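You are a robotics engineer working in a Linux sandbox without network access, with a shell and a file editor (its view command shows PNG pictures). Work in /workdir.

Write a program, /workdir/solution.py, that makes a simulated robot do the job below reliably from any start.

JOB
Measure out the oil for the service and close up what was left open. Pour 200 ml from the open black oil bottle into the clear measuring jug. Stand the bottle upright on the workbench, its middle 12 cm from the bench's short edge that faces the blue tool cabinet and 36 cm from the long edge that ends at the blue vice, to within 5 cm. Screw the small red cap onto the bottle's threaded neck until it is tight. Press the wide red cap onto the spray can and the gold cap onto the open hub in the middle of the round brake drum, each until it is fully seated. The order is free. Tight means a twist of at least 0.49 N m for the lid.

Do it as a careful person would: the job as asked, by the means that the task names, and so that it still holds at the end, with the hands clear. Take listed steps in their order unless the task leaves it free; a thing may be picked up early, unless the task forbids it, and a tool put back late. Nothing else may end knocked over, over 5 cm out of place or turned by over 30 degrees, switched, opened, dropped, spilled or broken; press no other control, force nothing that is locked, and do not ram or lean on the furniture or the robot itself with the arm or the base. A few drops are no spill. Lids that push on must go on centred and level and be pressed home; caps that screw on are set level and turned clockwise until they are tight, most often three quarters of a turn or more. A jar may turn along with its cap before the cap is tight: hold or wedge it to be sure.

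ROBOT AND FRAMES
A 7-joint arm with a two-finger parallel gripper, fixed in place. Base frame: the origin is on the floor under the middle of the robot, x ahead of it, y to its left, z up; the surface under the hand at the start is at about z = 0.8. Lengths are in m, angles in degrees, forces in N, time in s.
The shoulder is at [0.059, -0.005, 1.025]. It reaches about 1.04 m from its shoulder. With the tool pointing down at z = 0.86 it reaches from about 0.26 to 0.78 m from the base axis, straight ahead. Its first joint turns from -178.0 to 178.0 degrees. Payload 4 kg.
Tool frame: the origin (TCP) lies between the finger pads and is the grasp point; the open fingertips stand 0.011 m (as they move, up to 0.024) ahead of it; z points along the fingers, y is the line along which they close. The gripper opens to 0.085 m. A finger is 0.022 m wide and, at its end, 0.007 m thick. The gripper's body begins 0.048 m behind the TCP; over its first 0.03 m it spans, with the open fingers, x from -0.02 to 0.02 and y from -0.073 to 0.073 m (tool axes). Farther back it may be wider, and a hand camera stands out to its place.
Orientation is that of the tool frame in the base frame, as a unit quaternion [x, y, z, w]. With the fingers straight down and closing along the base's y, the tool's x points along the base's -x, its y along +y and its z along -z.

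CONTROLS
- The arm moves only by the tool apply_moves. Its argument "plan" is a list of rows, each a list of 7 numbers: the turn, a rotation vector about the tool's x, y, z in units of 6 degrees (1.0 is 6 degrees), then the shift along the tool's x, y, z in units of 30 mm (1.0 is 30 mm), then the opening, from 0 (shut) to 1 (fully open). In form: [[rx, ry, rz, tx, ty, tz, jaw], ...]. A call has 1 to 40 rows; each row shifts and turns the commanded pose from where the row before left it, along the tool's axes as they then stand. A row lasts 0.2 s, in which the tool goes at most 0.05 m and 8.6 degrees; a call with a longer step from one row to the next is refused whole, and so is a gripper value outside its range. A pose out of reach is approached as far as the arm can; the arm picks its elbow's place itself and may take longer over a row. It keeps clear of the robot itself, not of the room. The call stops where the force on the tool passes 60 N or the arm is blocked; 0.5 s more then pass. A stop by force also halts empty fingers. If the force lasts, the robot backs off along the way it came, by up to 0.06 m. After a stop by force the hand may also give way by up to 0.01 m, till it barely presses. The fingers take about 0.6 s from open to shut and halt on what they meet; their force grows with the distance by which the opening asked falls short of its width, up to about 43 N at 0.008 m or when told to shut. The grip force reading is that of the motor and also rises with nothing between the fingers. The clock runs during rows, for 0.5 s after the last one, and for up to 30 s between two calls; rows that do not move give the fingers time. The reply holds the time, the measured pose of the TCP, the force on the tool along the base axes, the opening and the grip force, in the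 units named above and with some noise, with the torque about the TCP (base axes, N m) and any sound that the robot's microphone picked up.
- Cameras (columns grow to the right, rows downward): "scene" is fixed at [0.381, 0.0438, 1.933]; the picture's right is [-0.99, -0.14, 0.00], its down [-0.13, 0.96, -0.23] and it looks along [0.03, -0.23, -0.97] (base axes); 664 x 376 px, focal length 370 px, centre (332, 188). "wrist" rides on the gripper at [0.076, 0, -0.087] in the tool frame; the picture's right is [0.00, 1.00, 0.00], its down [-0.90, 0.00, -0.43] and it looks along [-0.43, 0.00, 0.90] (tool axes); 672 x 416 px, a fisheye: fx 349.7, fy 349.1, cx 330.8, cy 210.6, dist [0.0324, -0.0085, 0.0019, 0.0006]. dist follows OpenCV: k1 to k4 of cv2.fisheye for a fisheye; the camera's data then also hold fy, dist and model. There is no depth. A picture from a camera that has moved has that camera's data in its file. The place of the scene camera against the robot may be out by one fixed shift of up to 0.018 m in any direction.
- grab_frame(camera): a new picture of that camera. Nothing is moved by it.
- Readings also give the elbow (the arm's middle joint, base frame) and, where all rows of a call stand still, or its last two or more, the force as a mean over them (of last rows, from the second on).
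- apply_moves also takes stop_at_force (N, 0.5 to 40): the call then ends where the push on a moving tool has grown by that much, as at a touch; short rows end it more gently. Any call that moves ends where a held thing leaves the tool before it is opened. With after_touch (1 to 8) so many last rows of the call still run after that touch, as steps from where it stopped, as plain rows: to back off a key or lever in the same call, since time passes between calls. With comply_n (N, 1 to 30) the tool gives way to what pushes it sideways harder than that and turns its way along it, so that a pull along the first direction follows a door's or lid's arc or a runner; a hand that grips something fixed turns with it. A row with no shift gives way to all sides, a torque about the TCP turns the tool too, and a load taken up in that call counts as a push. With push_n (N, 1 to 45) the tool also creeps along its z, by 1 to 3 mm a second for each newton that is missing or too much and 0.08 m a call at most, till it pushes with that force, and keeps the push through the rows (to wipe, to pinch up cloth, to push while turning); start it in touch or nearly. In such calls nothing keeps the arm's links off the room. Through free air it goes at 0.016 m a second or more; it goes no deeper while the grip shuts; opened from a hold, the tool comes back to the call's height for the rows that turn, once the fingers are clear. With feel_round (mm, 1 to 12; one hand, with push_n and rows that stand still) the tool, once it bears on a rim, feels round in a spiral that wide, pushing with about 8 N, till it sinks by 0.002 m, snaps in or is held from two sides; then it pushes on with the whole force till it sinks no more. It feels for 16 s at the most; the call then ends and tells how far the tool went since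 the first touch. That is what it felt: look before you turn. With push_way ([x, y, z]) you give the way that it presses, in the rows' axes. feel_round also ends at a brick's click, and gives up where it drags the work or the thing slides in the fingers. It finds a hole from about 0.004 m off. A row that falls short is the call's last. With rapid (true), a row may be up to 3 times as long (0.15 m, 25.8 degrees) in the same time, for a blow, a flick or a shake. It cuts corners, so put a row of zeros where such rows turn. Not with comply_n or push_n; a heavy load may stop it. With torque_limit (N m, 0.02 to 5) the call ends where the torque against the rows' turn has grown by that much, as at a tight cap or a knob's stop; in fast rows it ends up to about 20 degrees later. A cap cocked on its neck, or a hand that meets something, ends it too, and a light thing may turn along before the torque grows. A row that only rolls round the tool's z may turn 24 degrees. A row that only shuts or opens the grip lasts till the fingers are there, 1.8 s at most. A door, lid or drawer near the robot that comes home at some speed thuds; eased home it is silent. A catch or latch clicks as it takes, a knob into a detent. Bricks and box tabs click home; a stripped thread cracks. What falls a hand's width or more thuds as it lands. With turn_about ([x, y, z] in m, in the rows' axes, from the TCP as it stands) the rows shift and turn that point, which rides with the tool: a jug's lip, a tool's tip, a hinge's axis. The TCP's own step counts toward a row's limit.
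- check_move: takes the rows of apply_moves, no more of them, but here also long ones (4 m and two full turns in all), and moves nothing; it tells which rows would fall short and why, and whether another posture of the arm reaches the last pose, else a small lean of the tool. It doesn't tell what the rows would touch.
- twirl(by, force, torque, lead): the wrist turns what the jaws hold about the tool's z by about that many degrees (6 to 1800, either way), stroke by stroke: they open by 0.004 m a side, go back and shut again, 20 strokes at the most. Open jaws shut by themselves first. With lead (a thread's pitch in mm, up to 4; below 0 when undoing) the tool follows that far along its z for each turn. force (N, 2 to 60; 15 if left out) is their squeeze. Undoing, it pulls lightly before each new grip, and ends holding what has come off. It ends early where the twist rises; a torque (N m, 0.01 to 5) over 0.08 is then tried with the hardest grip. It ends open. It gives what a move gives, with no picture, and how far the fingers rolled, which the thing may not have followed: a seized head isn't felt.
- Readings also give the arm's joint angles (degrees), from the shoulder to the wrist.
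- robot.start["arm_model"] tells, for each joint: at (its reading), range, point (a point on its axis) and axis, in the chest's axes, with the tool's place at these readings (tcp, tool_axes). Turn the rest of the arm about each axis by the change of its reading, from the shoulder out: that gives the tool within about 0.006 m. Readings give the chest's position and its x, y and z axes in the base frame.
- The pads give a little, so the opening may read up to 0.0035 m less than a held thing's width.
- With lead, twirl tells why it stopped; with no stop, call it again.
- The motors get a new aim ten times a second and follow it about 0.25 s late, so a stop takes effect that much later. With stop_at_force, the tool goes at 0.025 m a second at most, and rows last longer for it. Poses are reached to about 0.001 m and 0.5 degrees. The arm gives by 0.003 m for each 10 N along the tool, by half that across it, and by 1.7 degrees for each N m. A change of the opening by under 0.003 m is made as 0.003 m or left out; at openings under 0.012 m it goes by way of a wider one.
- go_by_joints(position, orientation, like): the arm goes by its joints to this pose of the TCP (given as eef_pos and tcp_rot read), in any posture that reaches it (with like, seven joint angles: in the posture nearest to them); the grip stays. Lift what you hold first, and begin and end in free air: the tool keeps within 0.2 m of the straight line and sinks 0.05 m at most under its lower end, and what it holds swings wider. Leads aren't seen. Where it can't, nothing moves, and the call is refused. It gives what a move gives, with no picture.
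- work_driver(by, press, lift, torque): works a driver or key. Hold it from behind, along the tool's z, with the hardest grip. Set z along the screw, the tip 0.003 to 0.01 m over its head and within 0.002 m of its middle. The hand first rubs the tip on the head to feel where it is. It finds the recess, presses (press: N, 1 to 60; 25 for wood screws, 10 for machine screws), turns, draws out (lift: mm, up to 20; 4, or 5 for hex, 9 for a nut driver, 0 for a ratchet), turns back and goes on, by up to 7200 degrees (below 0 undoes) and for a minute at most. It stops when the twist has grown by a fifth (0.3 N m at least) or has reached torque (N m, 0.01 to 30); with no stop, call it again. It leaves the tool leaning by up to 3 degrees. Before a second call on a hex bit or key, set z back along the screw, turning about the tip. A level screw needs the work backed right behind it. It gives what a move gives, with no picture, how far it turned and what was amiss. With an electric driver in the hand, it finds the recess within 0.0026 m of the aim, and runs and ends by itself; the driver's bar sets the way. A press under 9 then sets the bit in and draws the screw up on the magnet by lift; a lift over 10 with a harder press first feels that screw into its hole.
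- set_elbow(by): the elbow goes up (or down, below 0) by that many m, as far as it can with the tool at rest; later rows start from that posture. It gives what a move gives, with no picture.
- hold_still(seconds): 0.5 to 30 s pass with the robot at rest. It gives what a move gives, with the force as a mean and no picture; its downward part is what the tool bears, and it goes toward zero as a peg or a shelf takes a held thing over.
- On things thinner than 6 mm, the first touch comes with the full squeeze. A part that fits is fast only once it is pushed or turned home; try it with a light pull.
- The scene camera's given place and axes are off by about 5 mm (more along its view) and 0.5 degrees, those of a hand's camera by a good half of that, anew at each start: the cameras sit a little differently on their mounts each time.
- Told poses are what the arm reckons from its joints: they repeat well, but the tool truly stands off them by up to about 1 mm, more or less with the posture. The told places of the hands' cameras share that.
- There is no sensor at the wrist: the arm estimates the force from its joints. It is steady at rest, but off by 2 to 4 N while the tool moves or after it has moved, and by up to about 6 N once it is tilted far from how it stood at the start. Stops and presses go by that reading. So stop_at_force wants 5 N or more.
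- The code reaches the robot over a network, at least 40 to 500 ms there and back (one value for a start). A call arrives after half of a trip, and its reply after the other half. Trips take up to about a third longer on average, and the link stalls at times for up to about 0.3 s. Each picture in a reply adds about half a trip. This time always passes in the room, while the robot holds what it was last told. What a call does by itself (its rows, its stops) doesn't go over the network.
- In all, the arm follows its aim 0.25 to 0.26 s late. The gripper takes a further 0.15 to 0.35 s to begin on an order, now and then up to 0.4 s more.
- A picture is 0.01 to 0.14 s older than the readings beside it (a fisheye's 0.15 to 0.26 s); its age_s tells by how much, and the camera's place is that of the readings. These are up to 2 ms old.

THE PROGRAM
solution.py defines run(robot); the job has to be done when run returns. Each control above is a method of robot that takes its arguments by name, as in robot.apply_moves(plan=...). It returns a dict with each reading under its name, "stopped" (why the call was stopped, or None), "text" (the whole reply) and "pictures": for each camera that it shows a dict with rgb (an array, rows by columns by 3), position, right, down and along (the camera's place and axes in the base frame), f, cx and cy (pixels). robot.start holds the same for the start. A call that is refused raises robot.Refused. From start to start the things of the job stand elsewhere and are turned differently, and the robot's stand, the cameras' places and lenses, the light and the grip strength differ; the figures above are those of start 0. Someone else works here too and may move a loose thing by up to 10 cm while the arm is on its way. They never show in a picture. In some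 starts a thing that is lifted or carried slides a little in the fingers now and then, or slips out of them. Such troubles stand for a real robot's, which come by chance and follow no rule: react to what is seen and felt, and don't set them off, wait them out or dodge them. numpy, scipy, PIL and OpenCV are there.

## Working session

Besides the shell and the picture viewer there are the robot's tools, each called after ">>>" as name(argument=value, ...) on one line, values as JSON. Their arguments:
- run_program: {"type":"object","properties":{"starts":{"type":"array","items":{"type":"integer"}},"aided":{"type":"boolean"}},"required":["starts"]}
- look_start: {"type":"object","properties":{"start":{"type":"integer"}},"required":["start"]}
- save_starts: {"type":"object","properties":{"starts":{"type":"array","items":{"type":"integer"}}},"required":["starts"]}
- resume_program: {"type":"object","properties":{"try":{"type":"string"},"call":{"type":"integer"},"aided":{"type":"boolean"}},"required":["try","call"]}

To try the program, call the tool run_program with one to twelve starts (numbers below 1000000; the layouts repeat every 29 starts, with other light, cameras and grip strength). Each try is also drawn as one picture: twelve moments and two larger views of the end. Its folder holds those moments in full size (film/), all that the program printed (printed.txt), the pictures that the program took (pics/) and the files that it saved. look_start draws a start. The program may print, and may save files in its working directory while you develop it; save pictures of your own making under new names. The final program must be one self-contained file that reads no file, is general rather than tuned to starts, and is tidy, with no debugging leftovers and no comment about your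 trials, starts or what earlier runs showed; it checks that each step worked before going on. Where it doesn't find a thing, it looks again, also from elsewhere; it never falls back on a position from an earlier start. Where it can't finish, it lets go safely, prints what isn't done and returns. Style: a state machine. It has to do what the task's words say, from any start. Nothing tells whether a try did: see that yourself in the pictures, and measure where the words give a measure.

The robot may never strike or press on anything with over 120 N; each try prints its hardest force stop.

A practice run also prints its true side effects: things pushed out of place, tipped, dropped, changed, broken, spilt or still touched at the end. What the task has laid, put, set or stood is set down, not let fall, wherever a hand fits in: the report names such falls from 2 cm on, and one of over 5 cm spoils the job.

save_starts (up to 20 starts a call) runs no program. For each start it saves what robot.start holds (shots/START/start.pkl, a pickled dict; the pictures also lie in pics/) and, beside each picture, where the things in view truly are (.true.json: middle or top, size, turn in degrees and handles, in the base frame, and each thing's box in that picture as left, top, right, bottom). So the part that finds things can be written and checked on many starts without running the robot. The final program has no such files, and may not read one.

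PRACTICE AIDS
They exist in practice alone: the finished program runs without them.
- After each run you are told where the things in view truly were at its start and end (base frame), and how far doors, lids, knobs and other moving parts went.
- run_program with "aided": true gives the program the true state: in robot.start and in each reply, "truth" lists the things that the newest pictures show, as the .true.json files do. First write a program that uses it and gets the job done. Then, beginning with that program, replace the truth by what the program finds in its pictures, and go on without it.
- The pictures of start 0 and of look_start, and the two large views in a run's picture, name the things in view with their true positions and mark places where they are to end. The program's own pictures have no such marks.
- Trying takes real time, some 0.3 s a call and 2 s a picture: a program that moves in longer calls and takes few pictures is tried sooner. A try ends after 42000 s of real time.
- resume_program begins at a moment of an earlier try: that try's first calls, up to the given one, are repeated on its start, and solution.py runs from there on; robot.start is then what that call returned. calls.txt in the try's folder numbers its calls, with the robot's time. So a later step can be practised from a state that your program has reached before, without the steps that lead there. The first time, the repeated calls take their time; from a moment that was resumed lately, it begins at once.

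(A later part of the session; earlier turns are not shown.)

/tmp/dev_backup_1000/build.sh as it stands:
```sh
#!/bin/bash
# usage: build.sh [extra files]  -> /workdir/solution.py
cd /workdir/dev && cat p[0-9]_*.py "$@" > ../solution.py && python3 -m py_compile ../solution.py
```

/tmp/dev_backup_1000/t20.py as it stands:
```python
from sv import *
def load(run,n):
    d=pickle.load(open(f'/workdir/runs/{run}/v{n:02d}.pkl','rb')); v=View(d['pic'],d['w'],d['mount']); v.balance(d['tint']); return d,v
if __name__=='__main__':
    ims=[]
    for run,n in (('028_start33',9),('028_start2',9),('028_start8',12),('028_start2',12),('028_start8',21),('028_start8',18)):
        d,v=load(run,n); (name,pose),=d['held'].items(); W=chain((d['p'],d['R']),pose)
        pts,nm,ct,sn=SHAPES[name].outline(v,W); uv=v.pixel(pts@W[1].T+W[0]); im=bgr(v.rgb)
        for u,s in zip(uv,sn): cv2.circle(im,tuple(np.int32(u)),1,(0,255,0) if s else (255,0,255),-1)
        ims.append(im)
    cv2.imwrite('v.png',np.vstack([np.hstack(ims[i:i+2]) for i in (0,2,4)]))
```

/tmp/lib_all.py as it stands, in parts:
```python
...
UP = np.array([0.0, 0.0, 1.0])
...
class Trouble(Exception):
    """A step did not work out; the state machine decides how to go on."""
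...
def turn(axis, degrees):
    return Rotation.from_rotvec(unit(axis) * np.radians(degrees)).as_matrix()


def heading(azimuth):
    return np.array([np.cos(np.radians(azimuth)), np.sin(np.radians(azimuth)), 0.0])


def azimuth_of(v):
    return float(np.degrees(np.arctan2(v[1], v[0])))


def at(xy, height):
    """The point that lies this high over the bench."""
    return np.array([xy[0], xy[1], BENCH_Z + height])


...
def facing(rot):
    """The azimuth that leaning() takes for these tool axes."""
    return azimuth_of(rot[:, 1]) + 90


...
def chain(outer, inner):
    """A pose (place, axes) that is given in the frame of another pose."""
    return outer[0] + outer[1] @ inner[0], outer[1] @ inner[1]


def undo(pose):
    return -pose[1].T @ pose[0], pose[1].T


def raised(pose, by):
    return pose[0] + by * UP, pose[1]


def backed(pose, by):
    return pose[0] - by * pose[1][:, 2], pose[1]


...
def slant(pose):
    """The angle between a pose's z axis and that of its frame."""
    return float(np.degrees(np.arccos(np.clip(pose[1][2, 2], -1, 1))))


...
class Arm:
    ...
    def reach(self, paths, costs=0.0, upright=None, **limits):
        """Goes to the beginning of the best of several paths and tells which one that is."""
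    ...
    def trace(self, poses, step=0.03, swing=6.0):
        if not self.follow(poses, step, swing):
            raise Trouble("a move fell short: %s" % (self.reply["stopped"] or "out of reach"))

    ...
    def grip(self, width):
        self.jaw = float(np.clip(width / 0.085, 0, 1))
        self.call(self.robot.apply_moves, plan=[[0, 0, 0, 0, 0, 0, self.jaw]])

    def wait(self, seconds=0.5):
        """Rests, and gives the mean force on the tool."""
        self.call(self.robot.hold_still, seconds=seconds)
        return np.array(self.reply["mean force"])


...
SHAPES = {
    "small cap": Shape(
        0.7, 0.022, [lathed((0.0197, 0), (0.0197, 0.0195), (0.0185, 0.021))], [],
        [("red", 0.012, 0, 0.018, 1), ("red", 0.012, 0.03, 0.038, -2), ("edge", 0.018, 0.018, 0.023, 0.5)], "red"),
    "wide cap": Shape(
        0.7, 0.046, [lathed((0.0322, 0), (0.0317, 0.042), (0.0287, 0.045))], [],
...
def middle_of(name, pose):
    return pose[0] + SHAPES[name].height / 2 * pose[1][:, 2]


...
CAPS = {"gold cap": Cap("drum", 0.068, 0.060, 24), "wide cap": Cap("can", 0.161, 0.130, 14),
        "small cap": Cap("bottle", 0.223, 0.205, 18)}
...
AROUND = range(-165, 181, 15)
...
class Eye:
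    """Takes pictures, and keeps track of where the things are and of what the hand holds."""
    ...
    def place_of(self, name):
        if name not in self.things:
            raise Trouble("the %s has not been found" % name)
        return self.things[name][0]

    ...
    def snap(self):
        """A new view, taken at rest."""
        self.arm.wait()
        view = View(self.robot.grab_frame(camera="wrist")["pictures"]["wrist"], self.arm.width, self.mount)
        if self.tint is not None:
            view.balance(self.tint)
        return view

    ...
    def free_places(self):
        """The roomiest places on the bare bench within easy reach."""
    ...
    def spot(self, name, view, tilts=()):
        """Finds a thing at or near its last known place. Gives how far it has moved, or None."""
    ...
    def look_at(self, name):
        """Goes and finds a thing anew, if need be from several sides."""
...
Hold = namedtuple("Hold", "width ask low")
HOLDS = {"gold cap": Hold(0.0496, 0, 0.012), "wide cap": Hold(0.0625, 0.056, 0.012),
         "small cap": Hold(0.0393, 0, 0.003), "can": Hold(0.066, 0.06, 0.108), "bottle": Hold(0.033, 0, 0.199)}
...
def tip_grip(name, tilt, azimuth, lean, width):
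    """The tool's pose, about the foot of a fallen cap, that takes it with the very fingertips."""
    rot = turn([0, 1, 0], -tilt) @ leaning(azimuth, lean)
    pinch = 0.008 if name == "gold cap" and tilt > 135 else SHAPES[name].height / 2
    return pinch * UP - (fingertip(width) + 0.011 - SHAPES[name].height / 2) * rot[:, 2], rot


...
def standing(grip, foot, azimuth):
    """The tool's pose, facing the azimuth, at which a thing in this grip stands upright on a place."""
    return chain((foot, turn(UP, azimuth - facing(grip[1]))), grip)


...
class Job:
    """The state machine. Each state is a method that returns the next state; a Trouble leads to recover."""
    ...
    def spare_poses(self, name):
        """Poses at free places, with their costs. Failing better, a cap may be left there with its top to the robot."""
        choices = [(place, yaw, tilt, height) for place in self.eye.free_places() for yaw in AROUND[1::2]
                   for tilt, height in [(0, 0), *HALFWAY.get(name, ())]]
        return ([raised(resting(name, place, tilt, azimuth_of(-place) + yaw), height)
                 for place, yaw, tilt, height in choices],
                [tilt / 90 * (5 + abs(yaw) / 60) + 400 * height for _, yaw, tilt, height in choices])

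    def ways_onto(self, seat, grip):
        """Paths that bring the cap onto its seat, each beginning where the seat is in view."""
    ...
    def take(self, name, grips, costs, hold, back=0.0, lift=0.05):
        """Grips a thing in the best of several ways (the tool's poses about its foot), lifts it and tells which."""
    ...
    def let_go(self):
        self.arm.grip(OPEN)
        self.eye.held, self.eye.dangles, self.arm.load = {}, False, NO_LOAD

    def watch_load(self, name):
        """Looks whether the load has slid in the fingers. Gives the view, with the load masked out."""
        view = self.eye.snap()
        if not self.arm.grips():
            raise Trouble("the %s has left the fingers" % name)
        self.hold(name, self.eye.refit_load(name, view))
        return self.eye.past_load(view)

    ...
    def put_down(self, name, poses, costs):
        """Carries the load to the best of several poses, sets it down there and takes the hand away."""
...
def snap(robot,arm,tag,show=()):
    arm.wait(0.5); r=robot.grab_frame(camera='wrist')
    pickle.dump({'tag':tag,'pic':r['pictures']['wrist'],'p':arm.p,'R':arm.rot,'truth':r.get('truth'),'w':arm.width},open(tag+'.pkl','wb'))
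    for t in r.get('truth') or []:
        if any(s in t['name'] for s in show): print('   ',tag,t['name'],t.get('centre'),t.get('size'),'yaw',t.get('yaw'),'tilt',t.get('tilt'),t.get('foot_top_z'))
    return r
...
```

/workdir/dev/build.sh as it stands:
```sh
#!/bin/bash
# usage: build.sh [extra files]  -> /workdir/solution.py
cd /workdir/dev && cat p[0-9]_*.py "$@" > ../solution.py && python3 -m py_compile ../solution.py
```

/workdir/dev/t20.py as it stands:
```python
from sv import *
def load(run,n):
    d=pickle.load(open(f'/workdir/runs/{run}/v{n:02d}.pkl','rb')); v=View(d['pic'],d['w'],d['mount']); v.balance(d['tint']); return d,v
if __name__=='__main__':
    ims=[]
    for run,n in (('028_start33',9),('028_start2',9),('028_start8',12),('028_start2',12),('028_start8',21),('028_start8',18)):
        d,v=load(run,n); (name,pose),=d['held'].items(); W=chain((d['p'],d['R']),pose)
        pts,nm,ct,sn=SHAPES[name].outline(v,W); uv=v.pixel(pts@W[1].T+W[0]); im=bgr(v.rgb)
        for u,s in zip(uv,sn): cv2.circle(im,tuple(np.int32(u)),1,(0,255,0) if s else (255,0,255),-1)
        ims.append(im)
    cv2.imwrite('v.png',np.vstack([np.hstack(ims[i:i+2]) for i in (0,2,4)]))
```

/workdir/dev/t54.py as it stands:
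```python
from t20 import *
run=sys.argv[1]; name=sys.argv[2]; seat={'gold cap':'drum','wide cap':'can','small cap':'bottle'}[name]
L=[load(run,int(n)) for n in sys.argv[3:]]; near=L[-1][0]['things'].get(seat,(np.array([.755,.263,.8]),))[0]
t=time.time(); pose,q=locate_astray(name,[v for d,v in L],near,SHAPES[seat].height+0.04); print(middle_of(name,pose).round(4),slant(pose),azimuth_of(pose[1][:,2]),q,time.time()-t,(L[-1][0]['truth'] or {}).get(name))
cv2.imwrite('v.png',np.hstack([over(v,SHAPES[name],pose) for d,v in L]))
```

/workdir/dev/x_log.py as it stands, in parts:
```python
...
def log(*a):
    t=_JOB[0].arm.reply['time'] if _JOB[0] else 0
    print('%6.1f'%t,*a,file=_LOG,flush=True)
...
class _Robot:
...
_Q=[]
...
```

```bash
cd /workdir/dev; grep -n "survey\|v1[0-9]" ../runs/041_start306/log.txt | head -20; for s in "10 11 12 13" "11 12 13 14" "10 11 12 13 14 15" "12 13 14" "11 13 15"; do python3 t54.py 041_start306 'gold cap' $s; done; cat lib.py | head -30
```

```text
1:   0.0 #0 survey survey (real 0)
2:  31.3   v06 survey {'drum': [0.755, 0.263], 'bottle': [0.273, 0.717], 'jug': [0.427, 0.634], 'can': [0.623, 0.525], 'wide cap': [0.729, 0.458], 'gold cap': [0.529, 0.19], 'small cap': [0.429, 0.31]} missed []
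3:  31.3 #20 choose survey (real 298)
14:  68.6 #39 survey gold cap (real 343)
15: 100.1   v15 survey {'drum': [0.755, 0.263], 'bottle': [0.273, 0.717], 'jug': [0.427, 0.634], 'can': [0.623, 0.525], 'wide cap': [0.729, 0.458], 'gold cap': None, 'small cap': [0.429, 0.309]} missed ['gold cap']
16: 132.7   v21 survey {'gold cap': None} missed ['gold cap']
17: 162.6   v27 survey {'gold cap': None} missed ['gold cap']
18: 162.6 #95 choose survey (real 441)
170: 687.3 #352 survey gold cap (real 9004)
171: 717.8   v66 survey {'drum': [0.755, 0.263], 'bottle': [0.353, 0.448], 'jug': [0.427, 0.634], 'gold cap': None} missed ['gold cap']
172: 750.6   v72 survey {'gold cap': None} missed ['gold cap']
173: 780.4   v78 survey {'gold cap': None} missed ['gold cap']
174: 780.4 #407 choose survey (real 9175)
178: 788.0 #411 survey gold cap (real 9185)
179: 817.8   v84 survey {'drum': [0.755, 0.263], 'bottle': [0.353, 0.448], 'jug': [0.427, 0.634], 'gold cap': None} missed ['gold cap']
180: 850.8   v90 survey {'gold cap': None} missed ['gold cap']
181: 881.7   v96 survey {'gold cap': None} missed ['gold cap']
182: 881.7 #466 choose survey (real 9341)
186: 889.6 #470 survey gold cap (real 9350)
187: 920.1   v102 survey {'drum': [0.755, 0.263], 'bottle': [0.353, 0.448], 'jug': [0.427, 0.634], 'gold cap': None} missed ['gold cap']
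[0.7525 0.256  0.8852] 86.16771103972167 -98.11311938102439 0.6216712668012327 0.3243672847747803 None
[0.7556 0.2542 0.8841] 80.3850067010863 -91.71812425196573 0.642243449856699 0.3809185028076172 None
[0.7572 0.2567 0.8831] 96.9017370479659 85.83428040167969 0.6363463771625179 0.46745848655700684 None
[0.7576 0.2531 0.8792] 78.58657108876423 -95.10368439632636 0.6560259626589305 0.3043808937072754 None
[0.7573 0.2565 0.8829] 92.42380376815716 81.83724894273078 0.6496388005986333 0.284351110458374 None
import glob,pickle,json,sys,time
def loadlib(g,extra=()):
    src=''.join(open(f).read() for f in sorted(glob.glob('/workdir/dev/p[0-9]_*.py'))+list(extra))
    open('/tmp/lib_all.py','w').write(src)
    exec(compile(src,'/tmp/lib_all.py','exec'),g)
class Still:
    class Refused(Exception): pass
    def __init__(s,i): s.start=pickle.load(open(f'/workdir/shots/{i}/start.pkl','rb'))
import numpy as np
from scipy.spatial.transform import Rotation as _R
class Dry(Still):
    """kinematics-only stand-in"""
    def __init__(s,i,K):
        super().__init__(i); s.kin=K(s.start); s.q=np.radians(s.start['joint angles']); s.w=0.085; s.t=0; s.log=[]; s.sync()
    def sync(s):
        p,R=s.kin.forward(s.q)[:2]; s.p,s.R=p[0],R[0]
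    def rep(s,stopped=None):
        s.log.append(s.q.copy())
        return {'time':s.t,'eef_pos':s.p.tolist(),'tcp_rot':_R.from_matrix(s.R).as_quat().tolist(),'joint angles':np.degrees(s.q).tolist(),'gripper_width':s.w,'grasp_force':0,'stopped':stopped,'text':'','force':[0,0,0],'mean force':[0,0,0],'torque':[0,0,0],'pictures':{}}
    def go_by_joints(s,position,orientation,like): s.q=np.radians(like); s.sync(); s.t+=3; return s.rep()
    def hold_still(s,seconds): s.t+=seconds; return s.rep()
    def grab_frame(s,camera): r=s.rep(); r['pictures']=s.start['pictures']; return r
    def _go(s,plan):
        q,p,R=s.q,s.p,s.R
        for r in plan:
            p=p+R@np.array(r[3:6])*0.03; R=R@_R.from_rotvec(np.array(r[:3])*6,degrees=True).as_matrix()
            q2,ok=s.kin.inverse(p,R,q,10)
            if not ok[0]: return q,False
            q=q2[0]
        return q,True
```

```bash
cd /workdir/dev; cat > exp16.py <<'EOF'
def _around(self,name,_f=Eye.look_around):
    _Q.clear(); r=_f(self,name); P=self.things.get(name); t=(_TRUTH[0] or {}).get(name)
    log('  v%02d AROUND'%_N[0],name,r,np.round(_Q,2),*((middle_of(name,P).round(4),'slant %.0f az %.0f'%(slant(P),azimuth_of(P[1][:,2]))) if P else ()),'true',t and (t['centre'],t['tilt'],t['yaw']))
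    return r
Eye.look_around=_around
def shows_hollow(name,view,pose,_f=shows_hollow):
    r=_f(name,view,pose); log('  v%02d HOLLOW'%_N[0],name,r,'true tilt',((_TRUTH[0] or {}).get(name) or {}).get('tilt')); return r
def run(robot):
    job=_JOB[0]=Job(_Robot(robot)); arm,eye=job.arm,job.eye
    st=int(os.getcwd().split('start')[-1]); rng=np.random.default_rng(st)
    plan={k:list(v) for k,v in PLANS[st].items()}
    job.todo=list(plan)
    real=job.set_cap
    def set_cap():
        name=job.duty; cap=CAPS[name]
        if not plan[name]: return real()
        what=plan[name].pop(0); job.failures.clear(); job.moves.clear()
        if what=='invert':
            job.put_down(name,*job.spare_poses(name)); eye.look_at(name)
            grips=[tip_grip(name,0,az,l,HOLDS[name].width) for l in (-45,) for az in AROUND]
            job.take(name,grips,0.0,Hold(0.053,0,0) if name=='gold cap' else HOLDS[name]); grip=undo(eye.held[name]); poses=[]; costs=[]
            for place in eye.free_places():
                for yaw in AROUND:
                    for h in (0.004,0.01,0.02,0.04):
                        for sg in (1,-1):
                            R=turn(UP,yaw)@turn(grip[1][:,1],sg*118); half=SHAPES[name].height/2
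                            poses.append((at(place,SHAPES[name].radius+h)-half*R[:,2],R)); costs.append(100*h+rng.uniform(0,1))
            paths=[[raised(chain(p,grip),0.08),chain(p,grip),raised(chain(p,grip),0.15)] for p in poses]
            i=arm.reach(paths,costs,skip=('bench',),laden=range(1)); arm.trace([paths[i][1]],0.02); job.let_go(); arm.trace([backed(arm.pose,0.04),paths[i][2]])
        else:
            off,h=what
            paths=job.ways_onto(eye.place_of(cap.seat),undo(eye.held[name])); path=paths[arm.reach(paths,skip=(cap.seat,))]
            eye.spot(cap.seat,job.watch_load(name))
            home=standing(undo(eye.held[name]),at(eye.place_of(cap.seat)+off*heading(rng.uniform(0,360)),cap.rim+h),facing(path[2][1]))
            arm.trace([home]); job.let_go(); arm.wait(1.0); arm.trace([raised(home,0.06)])
        eye.snap(); log('DROPPED',name,what,(_TRUTH[0] or {}).get(name))
        raise Trouble('dropped on purpose')
    set_cap.__name__='set_cap'; job.set_cap=set_cap
    def wedge(): job.todo.remove('small cap'); return job.choose
    job.wedge=wedge
    try: job.run()
    finally: log('end: calls',job.robot.n,'real %.0f s'%(time.time()-_T0),'todo',job.todo,'failures',dict(job.failures))
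EOF
cat > x_plans.py <<'EOF'
PLANS={0:{'gold cap':['invert',(0.02,0.02),(0.055,0.01)]},
       2:{'gold cap':[(0.012,0.03),(0.0,0.01)],'wide cap':[(0.0,0.01),(0.015,0.02)]},
       6:{'gold cap':[(0.035,0.03),'invert'],'small cap':[(0.0,0.005)]},
       8:{'wide cap':[(0.01,0.01)],'small cap':[(0.008,0.01)],'gold cap':[(0.075,0.02)]}}
EOF
./build.sh x_log.py x_plans.py exp16.py && echo ok
```

```text
ok
```

>>> run_program(starts=[0,2,6,8], aided=true)

```text
start 0: the program ran to its end; ended at 635 s after 325 calls; force stops 0; side effects: brake drum/cap tipped; picture: runs/042_start0/film.png
truly, at the start (base frame, m): motor oil bottle middle [0.397, 0.014, 0.911], turned 45.0 degrees; measuring jug middle [0.591, -0.133, 0.872], turned -31.0 degrees; workbench top top [0.552, -0.226, 0.8], turned 135.0 degrees; penetrating oil can middle [0.61, -0.374, 0.881], turned 79.0 degrees; brake drum middle [0.433, -0.663, 0.834], turned 7.0 degrees; spark plug middle [0.361, -0.332, 0.843], turned 149.0 degrees; mower cylinder head middle [0.361, -0.332, 0.818], turned 149.0 degrees; lid middle [0.24, -0.368, 0.811], turned 135.0 degrees
truly, at the end (base frame, m): motor oil bottle middle [0.397, 0.014, 0.911], turned 45.0 degrees; measuring jug middle [0.591, -0.133, 0.872], turned -31.0 degrees; workbench top top [0.552, -0.226, 0.8], turned 135.0 degrees; penetrating oil can middle [0.61, -0.374, 0.881], turned 79.0 degrees; brake drum middle [0.433, -0.663, 0.834], turned 7.0 degrees; spark plug middle [0.361, -0.332, 0.843], turned 149.0 degrees; lid middle [0.24, -0.368, 0.811], turned 135.0 degrees
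truly, parts that move: vice jaw slides from 0 (shut) to 80 (open) mm: -0 at the start, -0 to -0 on the way, -0 at the end; first side latch turns from 0 (shut) to 80 (open) degrees: 55 at the start, 55 to 55 on the way, 55 at the end; vice screw bar turns from 0 (shut) to 200 (open) degrees: -0 at the start, -0 to -0 on the way, -0 at the end; second front latch turns from 0 (shut) to 80 (open) degrees: 55 at the start, 55 to 55 on the way, 55 at the end
set_cap: dropped on purpose
fetch_cap: the gold cap does not stay in place
fetch_cap: the gold cap does not stay in place
fetch_cap: the gold cap does not stay in place
fetch_cap: the gold cap does not stay in place
Not done: the gold cap is not pressed home on the hub

start 2: the program ran to its end; ended at 1438 s after 658 calls; force stops 0; side effects: none; picture: runs/042_start2/film.png
truly, at the start (base frame, m): motor oil bottle middle [0.395, -0.037, 0.911], turned 42.0 degrees; measuring jug middle [0.611, 0.045, 0.872], turned -62.0 degrees; workbench top top [0.693, -0.156, 0.8], turned 135.0 degrees; penetrating oil can middle [0.785, -0.091, 0.881], turned 143.0 degrees; brake drum middle [0.59, -0.559, 0.834], turned 124.0 degrees; vice jaw middle [0.169, -0.24, 0.87], slid to -0.0 (shut 0.0, open 0.08); vice screw bar middle [0.117, -0.187, 0.846], turned to -0.0 degrees (shut 0.0, open 200.0); lid middle [0.382, -0.297, 0.811], turned 135.0 degrees; grease cap middle [0.368, -0.453, 0.815], turned 135.0 degrees; spark plug middle [0.502, -0.262, 0.843], turned 149.0 degrees; mower cylinder head middle [0.502, -0.262, 0.818], turned 149.0 degrees
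truly, at the end (base frame, m): motor oil bottle middle [0.395, -0.037, 0.911], turned 42.0 degrees; measuring jug middle [0.611, 0.045, 0.872], turned -62.0 degrees; workbench top top [0.693, -0.156, 0.8], turned 135.0 degrees; penetrating oil can middle [0.77, -0.089, 0.881], turned 145.0 degrees; brake drum middle [0.59, -0.559, 0.834], turned 124.0 degrees; lid middle [0.77, -0.089, 0.953], turned 102.0 degrees; spark plug middle [0.502, -0.262, 0.843], turned 149.0 degrees
truly, parts that move: vice jaw slides from 0 (shut) to 80 (open) mm: -0 at the start, -0 to -0 on the way, -0 at the end; vice screw bar turns from 0 (shut) to 200 (open) degrees: -0 at the start, -0 to -0 on the way, -0 at the end; first side latch turns from 0 (shut) to 80 (open) degrees: 55 at the start, 55 to 55 on the way, 55 at the end; second front latch turns from 0 (shut) to 80 (open) degrees: 55 at the start, 55 to 55 on the way, 55 at the end
set_cap: dropped on purpose
set_cap: dropped on purpose
set_cap: dropped on purpose
fetch_cap: the fingers don't hold the wide cap
fetch_cap: the gold cap does not stay in place
set_cap: a move fell short: out of reach
set_cap: the wide cap does not go onto its seat

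start 6: the program ran to its end; ended at 654 s after 317 calls; force stops 0; side effects: none; picture: runs/042_start6/film.png
truly, at the start (base frame, m): motor oil bottle middle [0.261, 0.075, 0.911], turned 87.0 degrees; measuring jug middle [0.482, 0.264, 0.872], turned 87.0 degrees; workbench top top [0.55, 0.23, 0.8], turned 180.0 degrees; penetrating oil can middle [0.638, 0.161, 0.881], turned -61.0 degrees; brake drum middle [0.803, -0.208, 0.834], turned 177.0 degrees; vice jaw middle [0.239, -0.2, 0.87], slid to -0.0 (shut 0.0, open 0.08); vice screw bar middle [0.165, -0.2, 0.846], turned to -0.0 degrees (shut 0.0, open 200.0); grease cap middle [0.53, -0.21, 0.815], turned 180.0 degrees; lid middle [0.43, -0.09, 0.811], turned 180.0 degrees
truly, at the end (base frame, m): motor oil bottle middle [0.263, 0.073, 0.911], turned 47.0 degrees; measuring jug middle [0.482, 0.264, 0.872], turned 87.0 degrees; penetrating oil can middle [0.638, 0.161, 0.881], turned -61.0 degrees; brake drum middle [0.803, -0.208, 0.834], turned 177.0 degrees; grease cap middle [0.803, -0.208, 0.875], turned -74.0 degrees; wheel nut middle [0.769, -0.171, 0.856], turned 177.0 degrees; wheel nut middle [0.766, -0.242, 0.856], turned 177.0 degrees; wheel nut middle [0.84, -0.175, 0.856], turned 177.0 degrees; wheel nut middle [0.836, -0.245, 0.856], turned 177.0 degrees; first side latch middle [0.881, -0.054, 0.835], turned to 55.0 degrees (shut 0.0, open 80.0); lid middle [0.73, 0.06, 0.823], turned 180.0 degrees; spark plug middle [0.49, 0.02, 0.843], turned -166.0 degrees; mower cylinder head middle [0.49, 0.02, 0.818], turned -166.0 degrees; second front latch middle [1.002, -0.2, 0.835], turned to 55.0 degrees (shut 0.0, open 80.0); quarter drive deep socket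 middle [0.949, 0.027, 0.833], turned 180.0 degrees; combination spanner middle [1.009, -0.089, 0.826], turned 0.0 degrees
truly, parts that move: vice jaw slides from 0 (shut) to 80 (open) mm: -0 at the start, -0 to -0 on the way, -0 at the end; vice screw bar turns from 0 (shut) to 200 (open) degrees: -0 at the start, -0 to -0 on the way, -0 at the end; first side latch turns from 0 (shut) to 80 (open) degrees: 55 at the start, 55 to 55 on the way, 55 at the end; second front latch turns from 0 (shut) to 80 (open) degrees: 55 at the start, 55 to 55 on the way, 55 at the end
set_cap: dropped on purpose
set_cap: dropped on purpose
set_cap: dropped on purpose

start 8: the program ran to its end; ended at 2273 s after 1592 calls; force stops 0; side effects: brake drum/cap tipped; picture: runs/042_start8/film.png
truly, at the start (base frame, m): motor oil bottle middle [0.49, 0.583, 0.911], turned -177.0 degrees; measuring jug middle [0.388, 0.72, 0.872], turned 0.0 degrees; workbench top top [0.55, 0.63, 0.8], turned 180.0 degrees; penetrating oil can middle [0.628, 0.647, 0.881], turned -68.0 degrees; brake drum middle [0.768, 0.206, 0.834], turned -39.0 degrees; vice jaw middle [0.24, 0.2, 0.87], slid to -0.0 (shut 0.0, open 0.08); vice screw bar middle [0.165, 0.2, 0.846], turned to -0.0 degrees (shut 0.0, open 200.0); grease cap middle [0.53, 0.19, 0.815], turned 180.0 degrees; lid middle [0.43, 0.31, 0.811], turned 180.0 degrees
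truly, at the end (base frame, m): motor oil bottle middle [0.49, 0.583, 0.911], turned -177.0 degrees; measuring jug middle [0.388, 0.72, 0.872], turned 0.0 degrees; workbench top top [0.55, 0.63, 0.8], turned 180.0 degrees; penetrating oil can middle [0.629, 0.648, 0.881], turned -67.0 degrees; brake drum middle [0.768, 0.206, 0.834], turned -39.0 degrees
truly, parts that move: vice jaw slides from 0 (shut) to 80 (open) mm: -0 at the start, -0 to -0 on the way, -0 at the end; vice screw bar turns from 0 (shut) to 200 (open) degrees: -0 at the start, -0 to -0 on the way, -0 at the end; first side latch turns from 0 (shut) to 80 (open) degrees: 55 at the start, 55 to 55 on the way, 55 at the end; second front latch turns from 0 (shut) to 80 (open) degrees: 55 at the start, 55 to 55 on the way, 55 at the end
set_cap: dropped on purpose
take_cap: the hand can't get at the bottle
take_cap: the fingers don't hold the gold cap
fetch_cap: the hand met something on its way to the wide cap
take_cap: the hand can't get at the bottle
set_cap: the arm was stopped on its way: the held thing left the tool; the commanded pose is now the measured one
fetch_cap: the hand met something on its way to the wide cap
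take_cap: the hand can't get at the bottle
fetch_cap: the hand met something on its way to the wide cap
take_cap: the hand can't get at the bottle
fetch_cap: no way found for the arm
fetch_cap: the hand met something on its way to the wide cap
take_cap: the hand can't get at the bottle
fetch_cap: the fingers don't hold the gold cap
recover: the gold cap does not come to stand
recover: the gold cap does not come to stand
fetch_cap: the hand met something on its way to the wide cap
take_cap: the hand can't get at the bottle
fetch_cap: the hand met something on its way to the wide cap
take_cap: the hand can't get at the bottle
Not done: the wide cap is not pressed home on the spray can
Not done: the small cap is not tight on the bottle
Not done: the gold cap is not pressed home on the hub
```

```bash
cd /workdir/runs; cut -c1-230 042_start0/log.txt | grep -v "choose" | head -70
```

```text
   0.0 #0 survey survey (real 0)
  27.9   v06 survey {'drum': [0.433, -0.663], 'bottle': [0.398, 0.013], 'jug': [0.579, -0.126], 'can': [0.61, -0.375], 'wide cap': [0.559, -0.476], 'gold cap': [0.226, -0.524], 'small cap': [0.24, -0.368]} missed []
  27.9 #18 take_cap gold cap (real 35)
  40.6   v07 spot gold cap moved 1.0 q [0.91 0.91 0.25 0.15 0.12] tilt 0 err [-0.8 -0.9] true tilt 0
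  46.0   v08 spot gold cap moved 0.4 q [1.03 1.03 0.2  0.09 0.09] tilt 0 err [-0.8 -1.3] true tilt 0
  53.6      take ['gold cap'] -> 32 w 0.0496 41.6 z 0.8863 lean 15
  53.6 #28 put_down gold cap (real 55)
  57.4    #31 apply_moves {'stop_at_force': 7} [0.2171, -0.5405, 0.8357] F [1.2, 0.6, -0.4] w 0.0496 stopped in row 13: the force on the tool changed by as much as was asked; the commanded pose now lies on the row's line, as far a
  62.0      set_down ['gold cap'] ->  w 0.0853 0.2 z 0.8357 lean 15
  69.1   v09 spot gold cap moved 0.3 q [0.9  0.89 0.62 0.26 0.25] tilt 0 err [-0.8 -0.6] true tilt 0
  69.1   v09 HOLLOW gold cap False true tilt 0
  76.1   v10 spot gold cap moved 2.4 q [1.01 0.31 0.63 0.14 0.16] tilt 0 err [1.4 0.4] true tilt 0
  83.8      take ['gold cap', 0.0] -> 22 w 0.0556 43.1 z 0.8759 lean 45
  83.8    REFUSED go_by_joints it found no way there; nothing moved
 103.8 DROPPED gold cap invert {'name': 'grease cap', 'centre': [0.197, -0.541, 0.815], 'size': [0.056, 0.056, 0.03], 'yaw': -129.0, 'tilt': 180, 'foot_top_z': [0.8, 0.83]}
 103.8 #54 recover gold cap (real 107)
 108.9 #58 survey gold cap (real 111)
 141.5   v17 survey {'drum': [0.433, -0.663], 'bottle': [0.398, 0.012], 'jug': [0.578, -0.126], 'can': [0.61, -0.375], 'wide cap': [0.56, -0.475], 'gold cap': [0.195, -0.543], 'small cap': [0.24, -0.368]} missed []
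 141.5 #79 take_cap gold cap (real 142)
 151.7   v18 spot gold cap moved 2.9 q [1.15 1.15 0.92 0.18 0.19] tilt 0 err [-0.1 -4.2] true tilt 180
 151.7   v18 HOLLOW gold cap True true tilt 180
 151.7 #83 fetch_cap gold cap (real 149)
 165.2   v19 spot gold cap moved None q [0.52 0.22 0.52 0.13 0.15] tilt 180 err [-0.1 -4.2] true tilt 180
 175.0   v20 spot gold cap moved 2.7 q [1.13 1.09 0.85 0.22 0.27] tilt 180 err [-0.9 -1.6] true tilt 180
 175.0   v20 HOLLOW gold cap True true tilt 180
 186.4   v21 spot gold cap moved None q [0.53 0.23 0.53 0.13 0.12] tilt 180 err [-0.9 -1.6] true tilt 180
 195.4   v22 spot gold cap moved 0.2 q [1.2  1.14 0.93 0.24 0.29] tilt 180 err [-0.8 -1.8] true tilt 180
 195.4   v22 HOLLOW gold cap True true tilt 180
 206.8   v23 spot gold cap moved None q [0.52 0.23 0.52 0.08 0.14] tilt 180 err [-0.8 -1.8] true tilt 180
 216.6   v24 spot gold cap moved 0.2 q [1.14 1.12 0.87 0.24 0.25] tilt 180 err [-0.7 -1.8] true tilt 180
 216.6   v24 HOLLOW gold cap True true tilt 180
 227.2   v25 spot gold cap moved None q [0.53 0.23 0.53 0.11 0.13] tilt 180 err [-0.7 -1.8] true tilt 180
 236.2   v26 spot gold cap moved 0.1 q [1.16 1.1  0.88 0.25 0.26] tilt 180 err [-0.8 -1.7] true tilt 180
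 236.2   v26 HOLLOW gold cap True true tilt 180
 236.2 TROUBLE the gold cap does not stay in place
 236.2 #120 recover gold cap (real 220)
 241.4 #124 survey gold cap (real 224)
 265.5   v32 survey {'drum': [0.433, -0.663], 'bottle': [0.398, 0.012], 'jug': [0.578, -0.126], 'can': [0.61, -0.375], 'wide cap': [0.559, -0.476], 'gold cap': [0.194, -0.545], 'small cap': [0.24, -0.369]} missed []
 265.5 #142 take_cap gold cap (real 247)
 275.6   v33 spot gold cap moved 3.5 q [1.13 1.13 0.86 0.25 0.25] tilt 0 err [ 0.3 -4. ] true tilt 180
 275.6   v33 HOLLOW gold cap True true tilt 180
 275.6 #146 fetch_cap gold cap (real 253)
 288.3   v34 spot gold cap moved None q [0.52 0.21 0.52 0.13 0.14] tilt 180 err [ 0.3 -4. ] true tilt 180
 297.3   v35 spot gold cap moved 2.9 q [1.11 1.09 0.81 0.24 0.28] tilt 180 err [-0.6 -1.3] true tilt 180
 297.3   v35 HOLLOW gold cap True true tilt 180
 307.6   v36 spot gold cap moved None q [0.52 0.19 0.52 0.12 0.07] tilt 180 err [-0.6 -1.3] true tilt 180
 317.4   v37 spot gold cap moved 0.4 q [1.2  1.13 0.91 0.23 0.24] tilt 180 err [-1.  -1.5] true tilt 180
 317.4   v37 HOLLOW gold cap True true tilt 180
 328.6   v38 spot gold cap moved None q [0.54 0.21 0.54 0.12 0.13] tilt 180 err [-1.  -1.5] true tilt 180
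 338.5   v39 spot gold cap moved 0.2 q [1.15 1.11 0.86 0.24 0.26] tilt 180 err [-0.8 -1.6] true tilt 180
 338.5   v39 HOLLOW gold cap True true tilt 180
 349.8   v40 spot gold cap moved None q [0.54 0.2  0.54 0.09 0.08] tilt 180 err [-0.8 -1.6] true tilt 180
 358.8   v41 spot gold cap moved 0.1 q [1.16 1.1  0.9  0.24 0.25] tilt 180 err [-0.9 -1.5] true tilt 180
 358.8   v41 HOLLOW gold cap True true tilt 180
 358.8 TROUBLE the gold cap does not stay in place
 358.8 #182 recover gold cap (real 315)
 364.1 #186 survey gold cap (real 318)
 387.9   v47 survey {'drum': [0.433, -0.663], 'bottle': [0.398, 0.013], 'jug': [0.579, -0.126], 'can': [0.61, -0.375], 'wide cap': [0.559, -0.475], 'gold cap': [0.194, -0.545], 'small cap': [0.24, -0.368]} missed []
 387.9 #204 take_cap gold cap (real 339)
 398.2   v48 spot gold cap moved 3.4 q [1.11 1.11 0.88 0.24 0.26] tilt 0 err [ 0.4 -4. ] true tilt 180
 398.2   v48 HOLLOW gold cap True true tilt 180
 398.2 #208 fetch_cap gold cap (real 345)
 410.9   v49 spot gold cap moved None q [0.51 0.2  0.51 0.12 0.1 ] tilt 180 err [ 0.4 -4. ] true tilt 180
 420.7   v50 spot gold cap moved 2.7 q [1.13 1.08 0.86 0.24 0.25] tilt 180 err [-0.7 -1.5] true tilt 180
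 420.7   v50 HOLLOW gold cap True true tilt 180
 431.2   v51 spot gold cap moved None q [0.53 0.21 0.53 0.11 0.15] tilt 180 err [-0.7 -1.5] true tilt 180
 440.2   v52 spot gold cap moved 0.4 q [1.14 1.08 0.88 0.24 0.24] tilt 180 err [-0.6 -1.9] true tilt 180
 440.2   v52 HOLLOW gold cap True true tilt 180
 450.8   v53 spot gold cap moved None q [0.52 0.23 0.52 0.12 0.07] tilt 180 err [-0.6 -1.9] true tilt 180
 459.9   v54 spot gold cap moved 0.1 q [1.19 1.12 0.91 0.24 0.24] tilt 180 err [-0.7 -1.8] true tilt 180
```

```bash
cd /workdir/runs; cut -c1-230 042_start2/log.txt | grep -v "choose" | head -130
```

```text
   0.0 #0 survey survey (real 0)
  32.3   v06 survey {'drum': [0.59, -0.559], 'bottle': [0.395, -0.037], 'jug': [0.603, 0.058], 'can': [0.785, -0.091], 'wide cap': [0.701, -0.404], 'gold cap': [0.368, -0.453], 'small cap': [0.382, -0.298]} missed []
  32.3 #18 take_cap gold cap (real 39)
  46.4   v07 spot gold cap moved 0.7 q [0.88 0.88 0.25 0.21 0.12] tilt 0 err [-0.1  0.8] true tilt 0
  52.9   v08 spot gold cap moved 1.0 q [0.86 0.86 0.15 0.09 0.14] tilt 0 err [-0.1 -0.2] true tilt 0
  62.1      take ['gold cap'] -> 56 w 0.0496 37.3 z 0.8869 lean 25
  66.5   v09 refit gold cap [ 0.   0.7 -0.1] 0.1 w 0.0496 err [ 0.3  0.7 -0.2] tilt 0 model 0.2
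  66.5   v09 spot drum moved 0.4 q [0.83 0.83 0.07 0.04 0.05] tilt 0 err [-0.2 -0.2] true tilt 0
  76.0 DROPPED gold cap (0.012, 0.03) {'name': 'grease cap', 'centre': [0.59, -0.562, 0.884], 'size': [0.056, 0.056, 0.03], 'yaw': 164.0, 'tilt': 57, 'foot_top_z': [0.843, 0.925]}
  76.0 #37 recover gold cap (real 77)
  83.2 #41 survey gold cap (real 81)
 151.9   v19 AROUND gold cap True [0.68 0.72 0.53 0.5  0.41] [ 0.5909 -0.5631  0.8821] slant 57 az -85 true ([0.59, -0.562, 0.884], 57, 164.0)
 151.9   v19 survey {'drum': [0.59, -0.559], 'bottle': [0.395, -0.038], 'jug': [0.603, 0.058], 'can': [0.785, -0.091], 'wide cap': [0.701, -0.404], 'gold cap': [0.59, -0.551], 'small cap': [0.382, -0.298]} missed []
 151.9 #74 take_cap wide cap (real 141)
 166.3   v20 spot wide cap moved 0.9 q [1.26 1.26 0.08 0.05 0.1 ] tilt 0 err [ 0.5 -0.4] true tilt 0
 173.0   v21 spot wide cap moved 0.4 q [1.3  1.3  0.26 0.1  0.12] tilt 0 err [ 0.1 -0.5] true tilt 0
 183.2      take ['wide cap'] -> 33 w 0.0595 18.5 z 0.8826 lean 15
 187.7   v22 refit wide cap [ 0.7  0.3 -0.7] 1.2 w 0.0595 err [-0.2  0.1 -1. ] tilt 0 model 1.0
 187.7   v22 spot can moved 0.1 q [0.41 0.14 0.41 0.15 0.06] tilt 0 err [0.2 0.2] true tilt 0
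 198.2 DROPPED wide cap (0.0, 0.01) {'name': 'lid', 'centre': [0.785, -0.09, 0.954], 'size': [0.066, 0.066, 0.046], 'yaw': 170.0, 'tilt': 0, 'foot_top_z': [0.931, 0.977]}
 198.2 #96 recover wide cap (real 184)
 201.7 #98 survey wide cap (real 186)
 268.4   v32 AROUND wide cap True [1.   0.34 0.55 1.   1.28] [ 0.7849 -0.0905  0.9501] slant 179 az 71 true ([0.785, -0.09, 0.954], 0, 170.0)
 304.8   v35 AROUND gold cap True [0.41 0.7  0.32 0.47 0.35] [ 0.591  -0.5627  0.8826] slant 56 az -85 true ([0.59, -0.562, 0.884], 57, 164.0)
 304.8   v35 survey {'drum': [0.59, -0.559], 'bottle': [0.395, -0.038], 'jug': [0.603, 0.058], 'can': [0.785, -0.091], 'wide cap': [0.785, -0.091], 'gold cap': [0.59, -0.55], 'small cap': [0.382, -0.298]} missed ['can']
 345.9   v41 survey {'can': [0.785, -0.091]} missed ['can']
 376.7   v47 survey {'can': [0.785, -0.091]} missed ['can']
 376.7 #186 take_cap gold cap (real 315)
 382.9   v48 spot gold cap moved 1.3 q [0.77 0.18 0.24 0.22 0.27] tilt 90 err [ 0.3 -1.1] true tilt 57
 382.9 #189 fetch_cap gold cap (real 320)
 397.5   v49 spot gold cap moved 1.2 q [0.87 0.25 0.29 0.26 0.24] tilt 90 err [-0.1  0.1] true tilt 57
 407.2      take ['gold cap'] -> 4 w 0.0559 37.7 z 0.9485 lean 20
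 407.2 #196 put_down gold cap (real 342)
 421.5 #201 take_cap gold cap (real 355)
 426.9   v50 spot gold cap moved 13.1 q [0.9  0.9  0.61 0.16 0.16] tilt 0 err [0.4 0.4] true tilt 0
 426.9   v50 HOLLOW gold cap False true tilt 0
 432.9   v51 spot gold cap moved 0.8 q [0.92 0.92 0.22 0.17 0.12] tilt 0 err [ 0.4 -0.4] true tilt 0
 442.2      take ['gold cap'] -> 52 w 0.0496 36.7 z 0.8861 lean 25
 447.0   v52 refit gold cap [-0.2  0.2 -0.1] 0.5 w 0.0496 err [0.  0.2 0.3] tilt 0 model 0.4
 447.0   v52 spot drum moved 0.9 q [0.86 0.86 0.06 0.08 0.09] tilt 0 err [-0.1  0.6] true tilt 0
 456.1 DROPPED gold cap (0.0, 0.01) {'name': 'grease cap', 'centre': [0.59, -0.558, 0.876], 'size': [0.056, 0.056, 0.03], 'yaw': 131.0, 'tilt': 0, 'foot_top_z': [0.861, 0.892]}
 456.1 #220 recover gold cap (real 384)
 463.1 #224 survey gold cap (real 387)
 531.0   v62 AROUND wide cap True [0.37 0.36 0.42 0.39 1.2 ] [ 0.7855 -0.0903  0.9489] slant 177 az 38 true ([0.785, -0.09, 0.954], 0, 170.0)
 565.2   v65 AROUND gold cap True [0.92 0.76 0.76 0.76 0.87] [ 0.5895 -0.5583  0.8755] slant 5 az 104 true ([0.59, -0.558, 0.876], 0, 131.0)
 565.2   v65 survey {'drum': [0.59, -0.559], 'bottle': [0.395, -0.037], 'jug': [0.603, 0.057], 'can': [0.785, -0.091], 'wide cap': [0.784, -0.091], 'gold cap': [0.59, -0.559], 'small cap': [0.382, -0.298]} missed ['can']
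 604.7   v71 survey {'can': [0.785, -0.091]} missed ['can']
 632.9   v77 survey {'can': [0.785, -0.091]} missed ['can']
 632.9 #311 take_cap wide cap (real 519)
 641.4   v78 spot wide cap moved 0.3 q [1.25 0.4  0.53 0.39 0.36] tilt 180 err [ 0.7 -0.3] true tilt 0
 641.4 #315 fetch_cap wide cap (real 525)
 653.9   v79 spot wide cap moved 0.3 q [1.37 0.34 0.31 0.38 0.34] tilt 180 err [ 0.8 -0. ] true tilt 0
 663.6      take ['wide cap'] -> 409 w 0.0655 30.0 z 1.001 lean 74
 663.6 #323 put_down wide cap (real 545)
 678.0    #329 apply_moves {'stop_at_force': 7} [0.5579, -0.1062, 0.8403] F [-1.4, -0.6, 2.3] w 0.0655 stopped in row 13: the force on the tool changed by as much as was asked; the commanded pose now lies on the row's line, as far
 683.0      set_down ['wide cap'] ->  w 0.0852 0.1 z 0.8403 lean 18
 686.0 #331 take_cap wide cap (real 571)
 691.7   v80 spot wide cap moved 44.4 q [1.28 0.57 1.32 0.18 0.48] tilt 90 err [ 0.1 -0.2] true tilt 90
 691.7 #334 fetch_cap wide cap (real 576)
 706.6   v81 spot wide cap moved 1.1 q [1.37 1.37 0.29 0.26 0.35] tilt 90 err [1.3 0. ] true tilt 90
 717.4      take ['wide cap'] -> 12 w 0.06 15.8 z 0.8879 lean 0
 717.4 #341 put_down wide cap (real 599)
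 729.8    #345 apply_moves {'stop_at_force': 7} [0.3189, -0.4002, 0.8414] F [-0.7, 0.4, 3.1] w 0.0595 stopped in row 12: the force on the tool changed by as much as was asked; the commanded pose now lies on the row's line, as far 
 734.8      set_down ['wide cap'] ->  w 0.0848 0.0 z 0.8413 lean 0
 737.7 #347 take_cap wide cap (real 621)
 745.3   v82 spot wide cap moved 1.7 q [1.21 0.65 1.21 0.18 0.26] tilt 90 err [-0.6 -0.8] true tilt 90
 745.3 #350 fetch_cap wide cap (real 627)
 756.7   v83 spot wide cap moved 0.5 q [1.37 1.37 0.25 0.3  1.37] tilt 90 err [-0.5 -0.2] true tilt 90
 767.5      take ['wide cap'] -> 12 w 0.0595 15.6 z 0.8882 lean 0
 767.5 #357 put_down wide cap (real 646)
 772.2    #360 apply_moves {'stop_at_force': 7} [0.4594, -0.4147, 0.8393] F [-1.2, 0.6, 1.9] w 0.0595 stopped in row 12: the force on the tool changed by as much as was asked; the commanded pose now lies on the row's line, as far 
 777.3      set_down ['wide cap'] ->  w 0.0852 0.1 z 0.8393 lean 0
 780.5 #362 take_cap wide cap (real 661)
 786.5   v84 spot wide cap moved 0.5 q [1.24 0.66 1.23 0.26 0.27] tilt 90 err [ 0.2 -0.3] true tilt 90
 786.5 #365 fetch_cap wide cap (real 666)
 800.7   v85 spot wide cap moved 1.4 q [1.2  1.2  1.02 0.15 0.14] tilt 90 err [ 1.6 -0.2] true tilt 90
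 811.4 TROUBLE the fingers don't hold the wide cap
 811.4 #372 recover wide cap (real 686)
 819.4 #376 survey wide cap (real 691)
 893.1   v94 AROUND gold cap True [0.72 0.81 0.78 0.77 0.91] [ 0.5895 -0.5586  0.8699] slant 170 az -77 true ([0.59, -0.558, 0.876], 0, 131.0)
 893.1   v94 survey {'drum': [0.59, -0.559], 'bottle': [0.395, -0.037], 'jug': [0.603, 0.058], 'can': [0.785, -0.091], 'wide cap': [0.361, -0.396], 'gold cap': [0.589, -0.556], 'small cap': [0.382, -0.298]} missed []
 893.1 #409 take_cap gold cap (real 750)
 899.4   v95 spot gold cap moved 1.8 q [0.88 0.22 0.3  0.2  0.15] tilt 180 err [-0.9  1.1] true tilt 0
 899.4 #412 fetch_cap gold cap (real 755)
 921.1   v96 spot gold cap moved None q [0.32 0.34 0.22 0.24 0.07] tilt 180 err [-0.9  1.1] true tilt 0
 934.3   v97 spot gold cap moved 0.8 q [1.04 0.21 0.25 0.17 0.21] tilt 180 err [-0.9  0.3] true tilt 0
 944.0   v98 spot gold cap moved None q [0.41 0.34 0.22 0.23 0.22] tilt 180 err [-0.9  0.3] true tilt 0
 952.9   v99 spot gold cap moved 0.2 q [1.05 0.21 0.25 0.17 0.21] tilt 180 err [-0.6  0.3] true tilt 0
 962.7   v100 spot gold cap moved None q [0.34 0.32 0.03 0.21 0.21] tilt 180 err [-0.6  0.3] true tilt 0
 971.5   v101 spot gold cap moved 0.3 q [1.02 0.2  0.26 0.22 0.24] tilt 180 err [-0.7  0.1] true tilt 0
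 981.3   v102 spot gold cap moved None q [0.43 0.24 0.21 0.19 0.23] tilt 180 err [-0.7  0.1] true tilt 0
 990.2   v103 spot gold cap moved 0.3 q [1.03 0.18 0.23 0.16 0.24] tilt 180 err [-1.  0.] true tilt 0
 990.2 TROUBLE the gold cap does not stay in place
 990.2 #448 recover gold cap (real 826)
 997.4 #452 survey gold cap (real 830)
1064.1   v112 AROUND gold cap True [0.88 0.73 0.73 0.72 0.91] [ 0.5896 -0.5587  0.8701] slant 167 az -79 true ([0.59, -0.558, 0.876], 0, 131.0)
1064.1   v112 survey {'drum': [0.59, -0.559], 'bottle': [0.395, -0.037], 'jug': [0.603, 0.057], 'can': [0.785, -0.091], 'wide cap': [0.361, -0.396], 'gold cap': [0.589, -0.555], 'small cap': [0.382, -0.298]} missed []
1064.1 #484 take_cap wide cap (real 885)
1072.3   v113 spot wide cap moved 0.8 q [1.28 0.52 1.28 0.21 0.29] tilt 90 err [ 0.5 -0.1] true tilt 90
1072.3 #488 fetch_cap wide cap (real 891)
1093.0   v114 spot wide cap moved 0.1 q [1.38 1.38 1.38 0.29 0.2 ] tilt 90 err [ 0.5 -0.1] true tilt 90
1103.7      take ['wide cap'] -> 2 w 0.0595 15.7 z 0.8877 lean 35
1103.7 #500 put_down wide cap (real 917)
1112.7    #504 apply_moves {'stop_at_force': 7} [0.4065, -0.5206, 0.831] F [-0.1, 0.7, 1.6] w 0.0595 stopped in row 12: the force on the tool changed by as much as was asked; the commanded pose now lies on the row's line, as far a
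1117.7      set_down ['wide cap'] ->  w 0.0848 0.0 z 0.831 lean 55
1120.6 #506 take_cap wide cap (real 937)
1127.8   v115 spot wide cap moved 2.1 q [1.3  1.29 0.75 0.1  0.19] tilt 0 err [-0.4 -0.2] true tilt 0
1127.8   v115 HOLLOW wide cap False true tilt 0
1134.4   v116 spot wide cap moved 0.5 q [1.33 1.33 0.03 0.16 0.01] tilt 0 err [-0.3 -0.7] true tilt 0
1144.4      take ['wide cap'] -> 32 w 0.06 18.5 z 0.8841 lean 15
1152.7   v117 refit wide cap [ 0.9  0.8 -0.1] 0.8 w 0.06 err [-0.8  1.  -0.7] tilt 0 model 0.7
1152.7   v117 spot can moved 0.3 q [0.47 0.47 0.11 0.06 0.1 ] tilt 0 err [ 0.2 -0.5] true tilt 0
1155.5    #523 apply_moves {} [0.7994, -0.0808, 1.0144] F [-0.2, -0.5, -0.2] w 0.0852 heard: thud
1161.6    SHORT [ -1.2   1.1 -40.4] 0.6 [-7.7, 64.3, 4.9, 1.6, -8.5, 100.0, 15.4] er); short by 0.021 m and 1.0 degrees)|joints allow a turn about the tool's z of: [190.0, -160.0]|chest position: [-0.0, 0.0001, 1.0247]|chest axes:
1161.6 #525 recover wide cap (real 979)
1164.4 #527 survey wide cap (real 981)
1232.1   v126 AROUND gold cap True [0.94 0.84 0.8  0.79 0.92] [ 0.5894 -0.5585  0.876 ] slant 5 az -104 true ([0.59, -0.558, 0.876], 0, 131.0)
1232.1   v126 survey {'drum': [0.59, -0.559], 'bottle': [0.395, -0.037], 'jug': [0.603, 0.057], 'can': [0.785, -0.091], 'wide cap': [0.969, 0.174], 'gold cap': [0.59, -0.557], 'small cap': [0.382, -0.298]} missed []
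1232.1 #560 take_cap gold cap (real 1036)
1238.2   v127 spot gold cap moved 1.4 q [0.83 0.22 0.28 0.23 0.26] tilt 0 err [-0.4  0.9] true tilt 0
1238.2 #563 check_cap gold cap (real 1042)
1241.8   v128 spot gold cap moved 0.5 q [0.86 0.23 0.27 0.19 0.23] tilt 0 err [-0.9  0.8] true tilt 0
1241.8 #566 press_cap gold cap (real 1045)
1248.8    #570 apply_moves {'push_n': 15} [0.5874, -0.5495, 0.9173] F [-1.2, 0.6, 16.1] w 0.0 
1252.1    #571 apply_moves {'push_n': 25} [0.5875, -0.549, 0.9164] F [0.5, -0.1, 26.4] w 0.0 heard: snap
1257.0    SHORT [ -2.7   2.2 -28.3] 2.4 [-36.3, 53.1, -2.9, 50.9, -144.1, -59.3, 110.7]  110.7]|elbow: [0.3281, -0.204, 1.2771]|joints allow a turn about the tool's z of: [300.0, -70.0]|chest position: [-0.0, 0.0001, 1.0247]|chest
1260.3 #574 check_cap gold cap (real 1066)
1264.1   v129 spot gold cap moved 0.2 q [0.84 0.21 0.27 0.22 0.25] tilt 0 err [-1.  2.] true tilt 0
1264.1 #577 take_cap wide cap (real 1070)
1278.7   v130 spot wide cap moved 0.8 q [1.2  1.2  0.75 0.06 0.66] tilt 0 err [ 0.7 -0.1] true tilt 1
```

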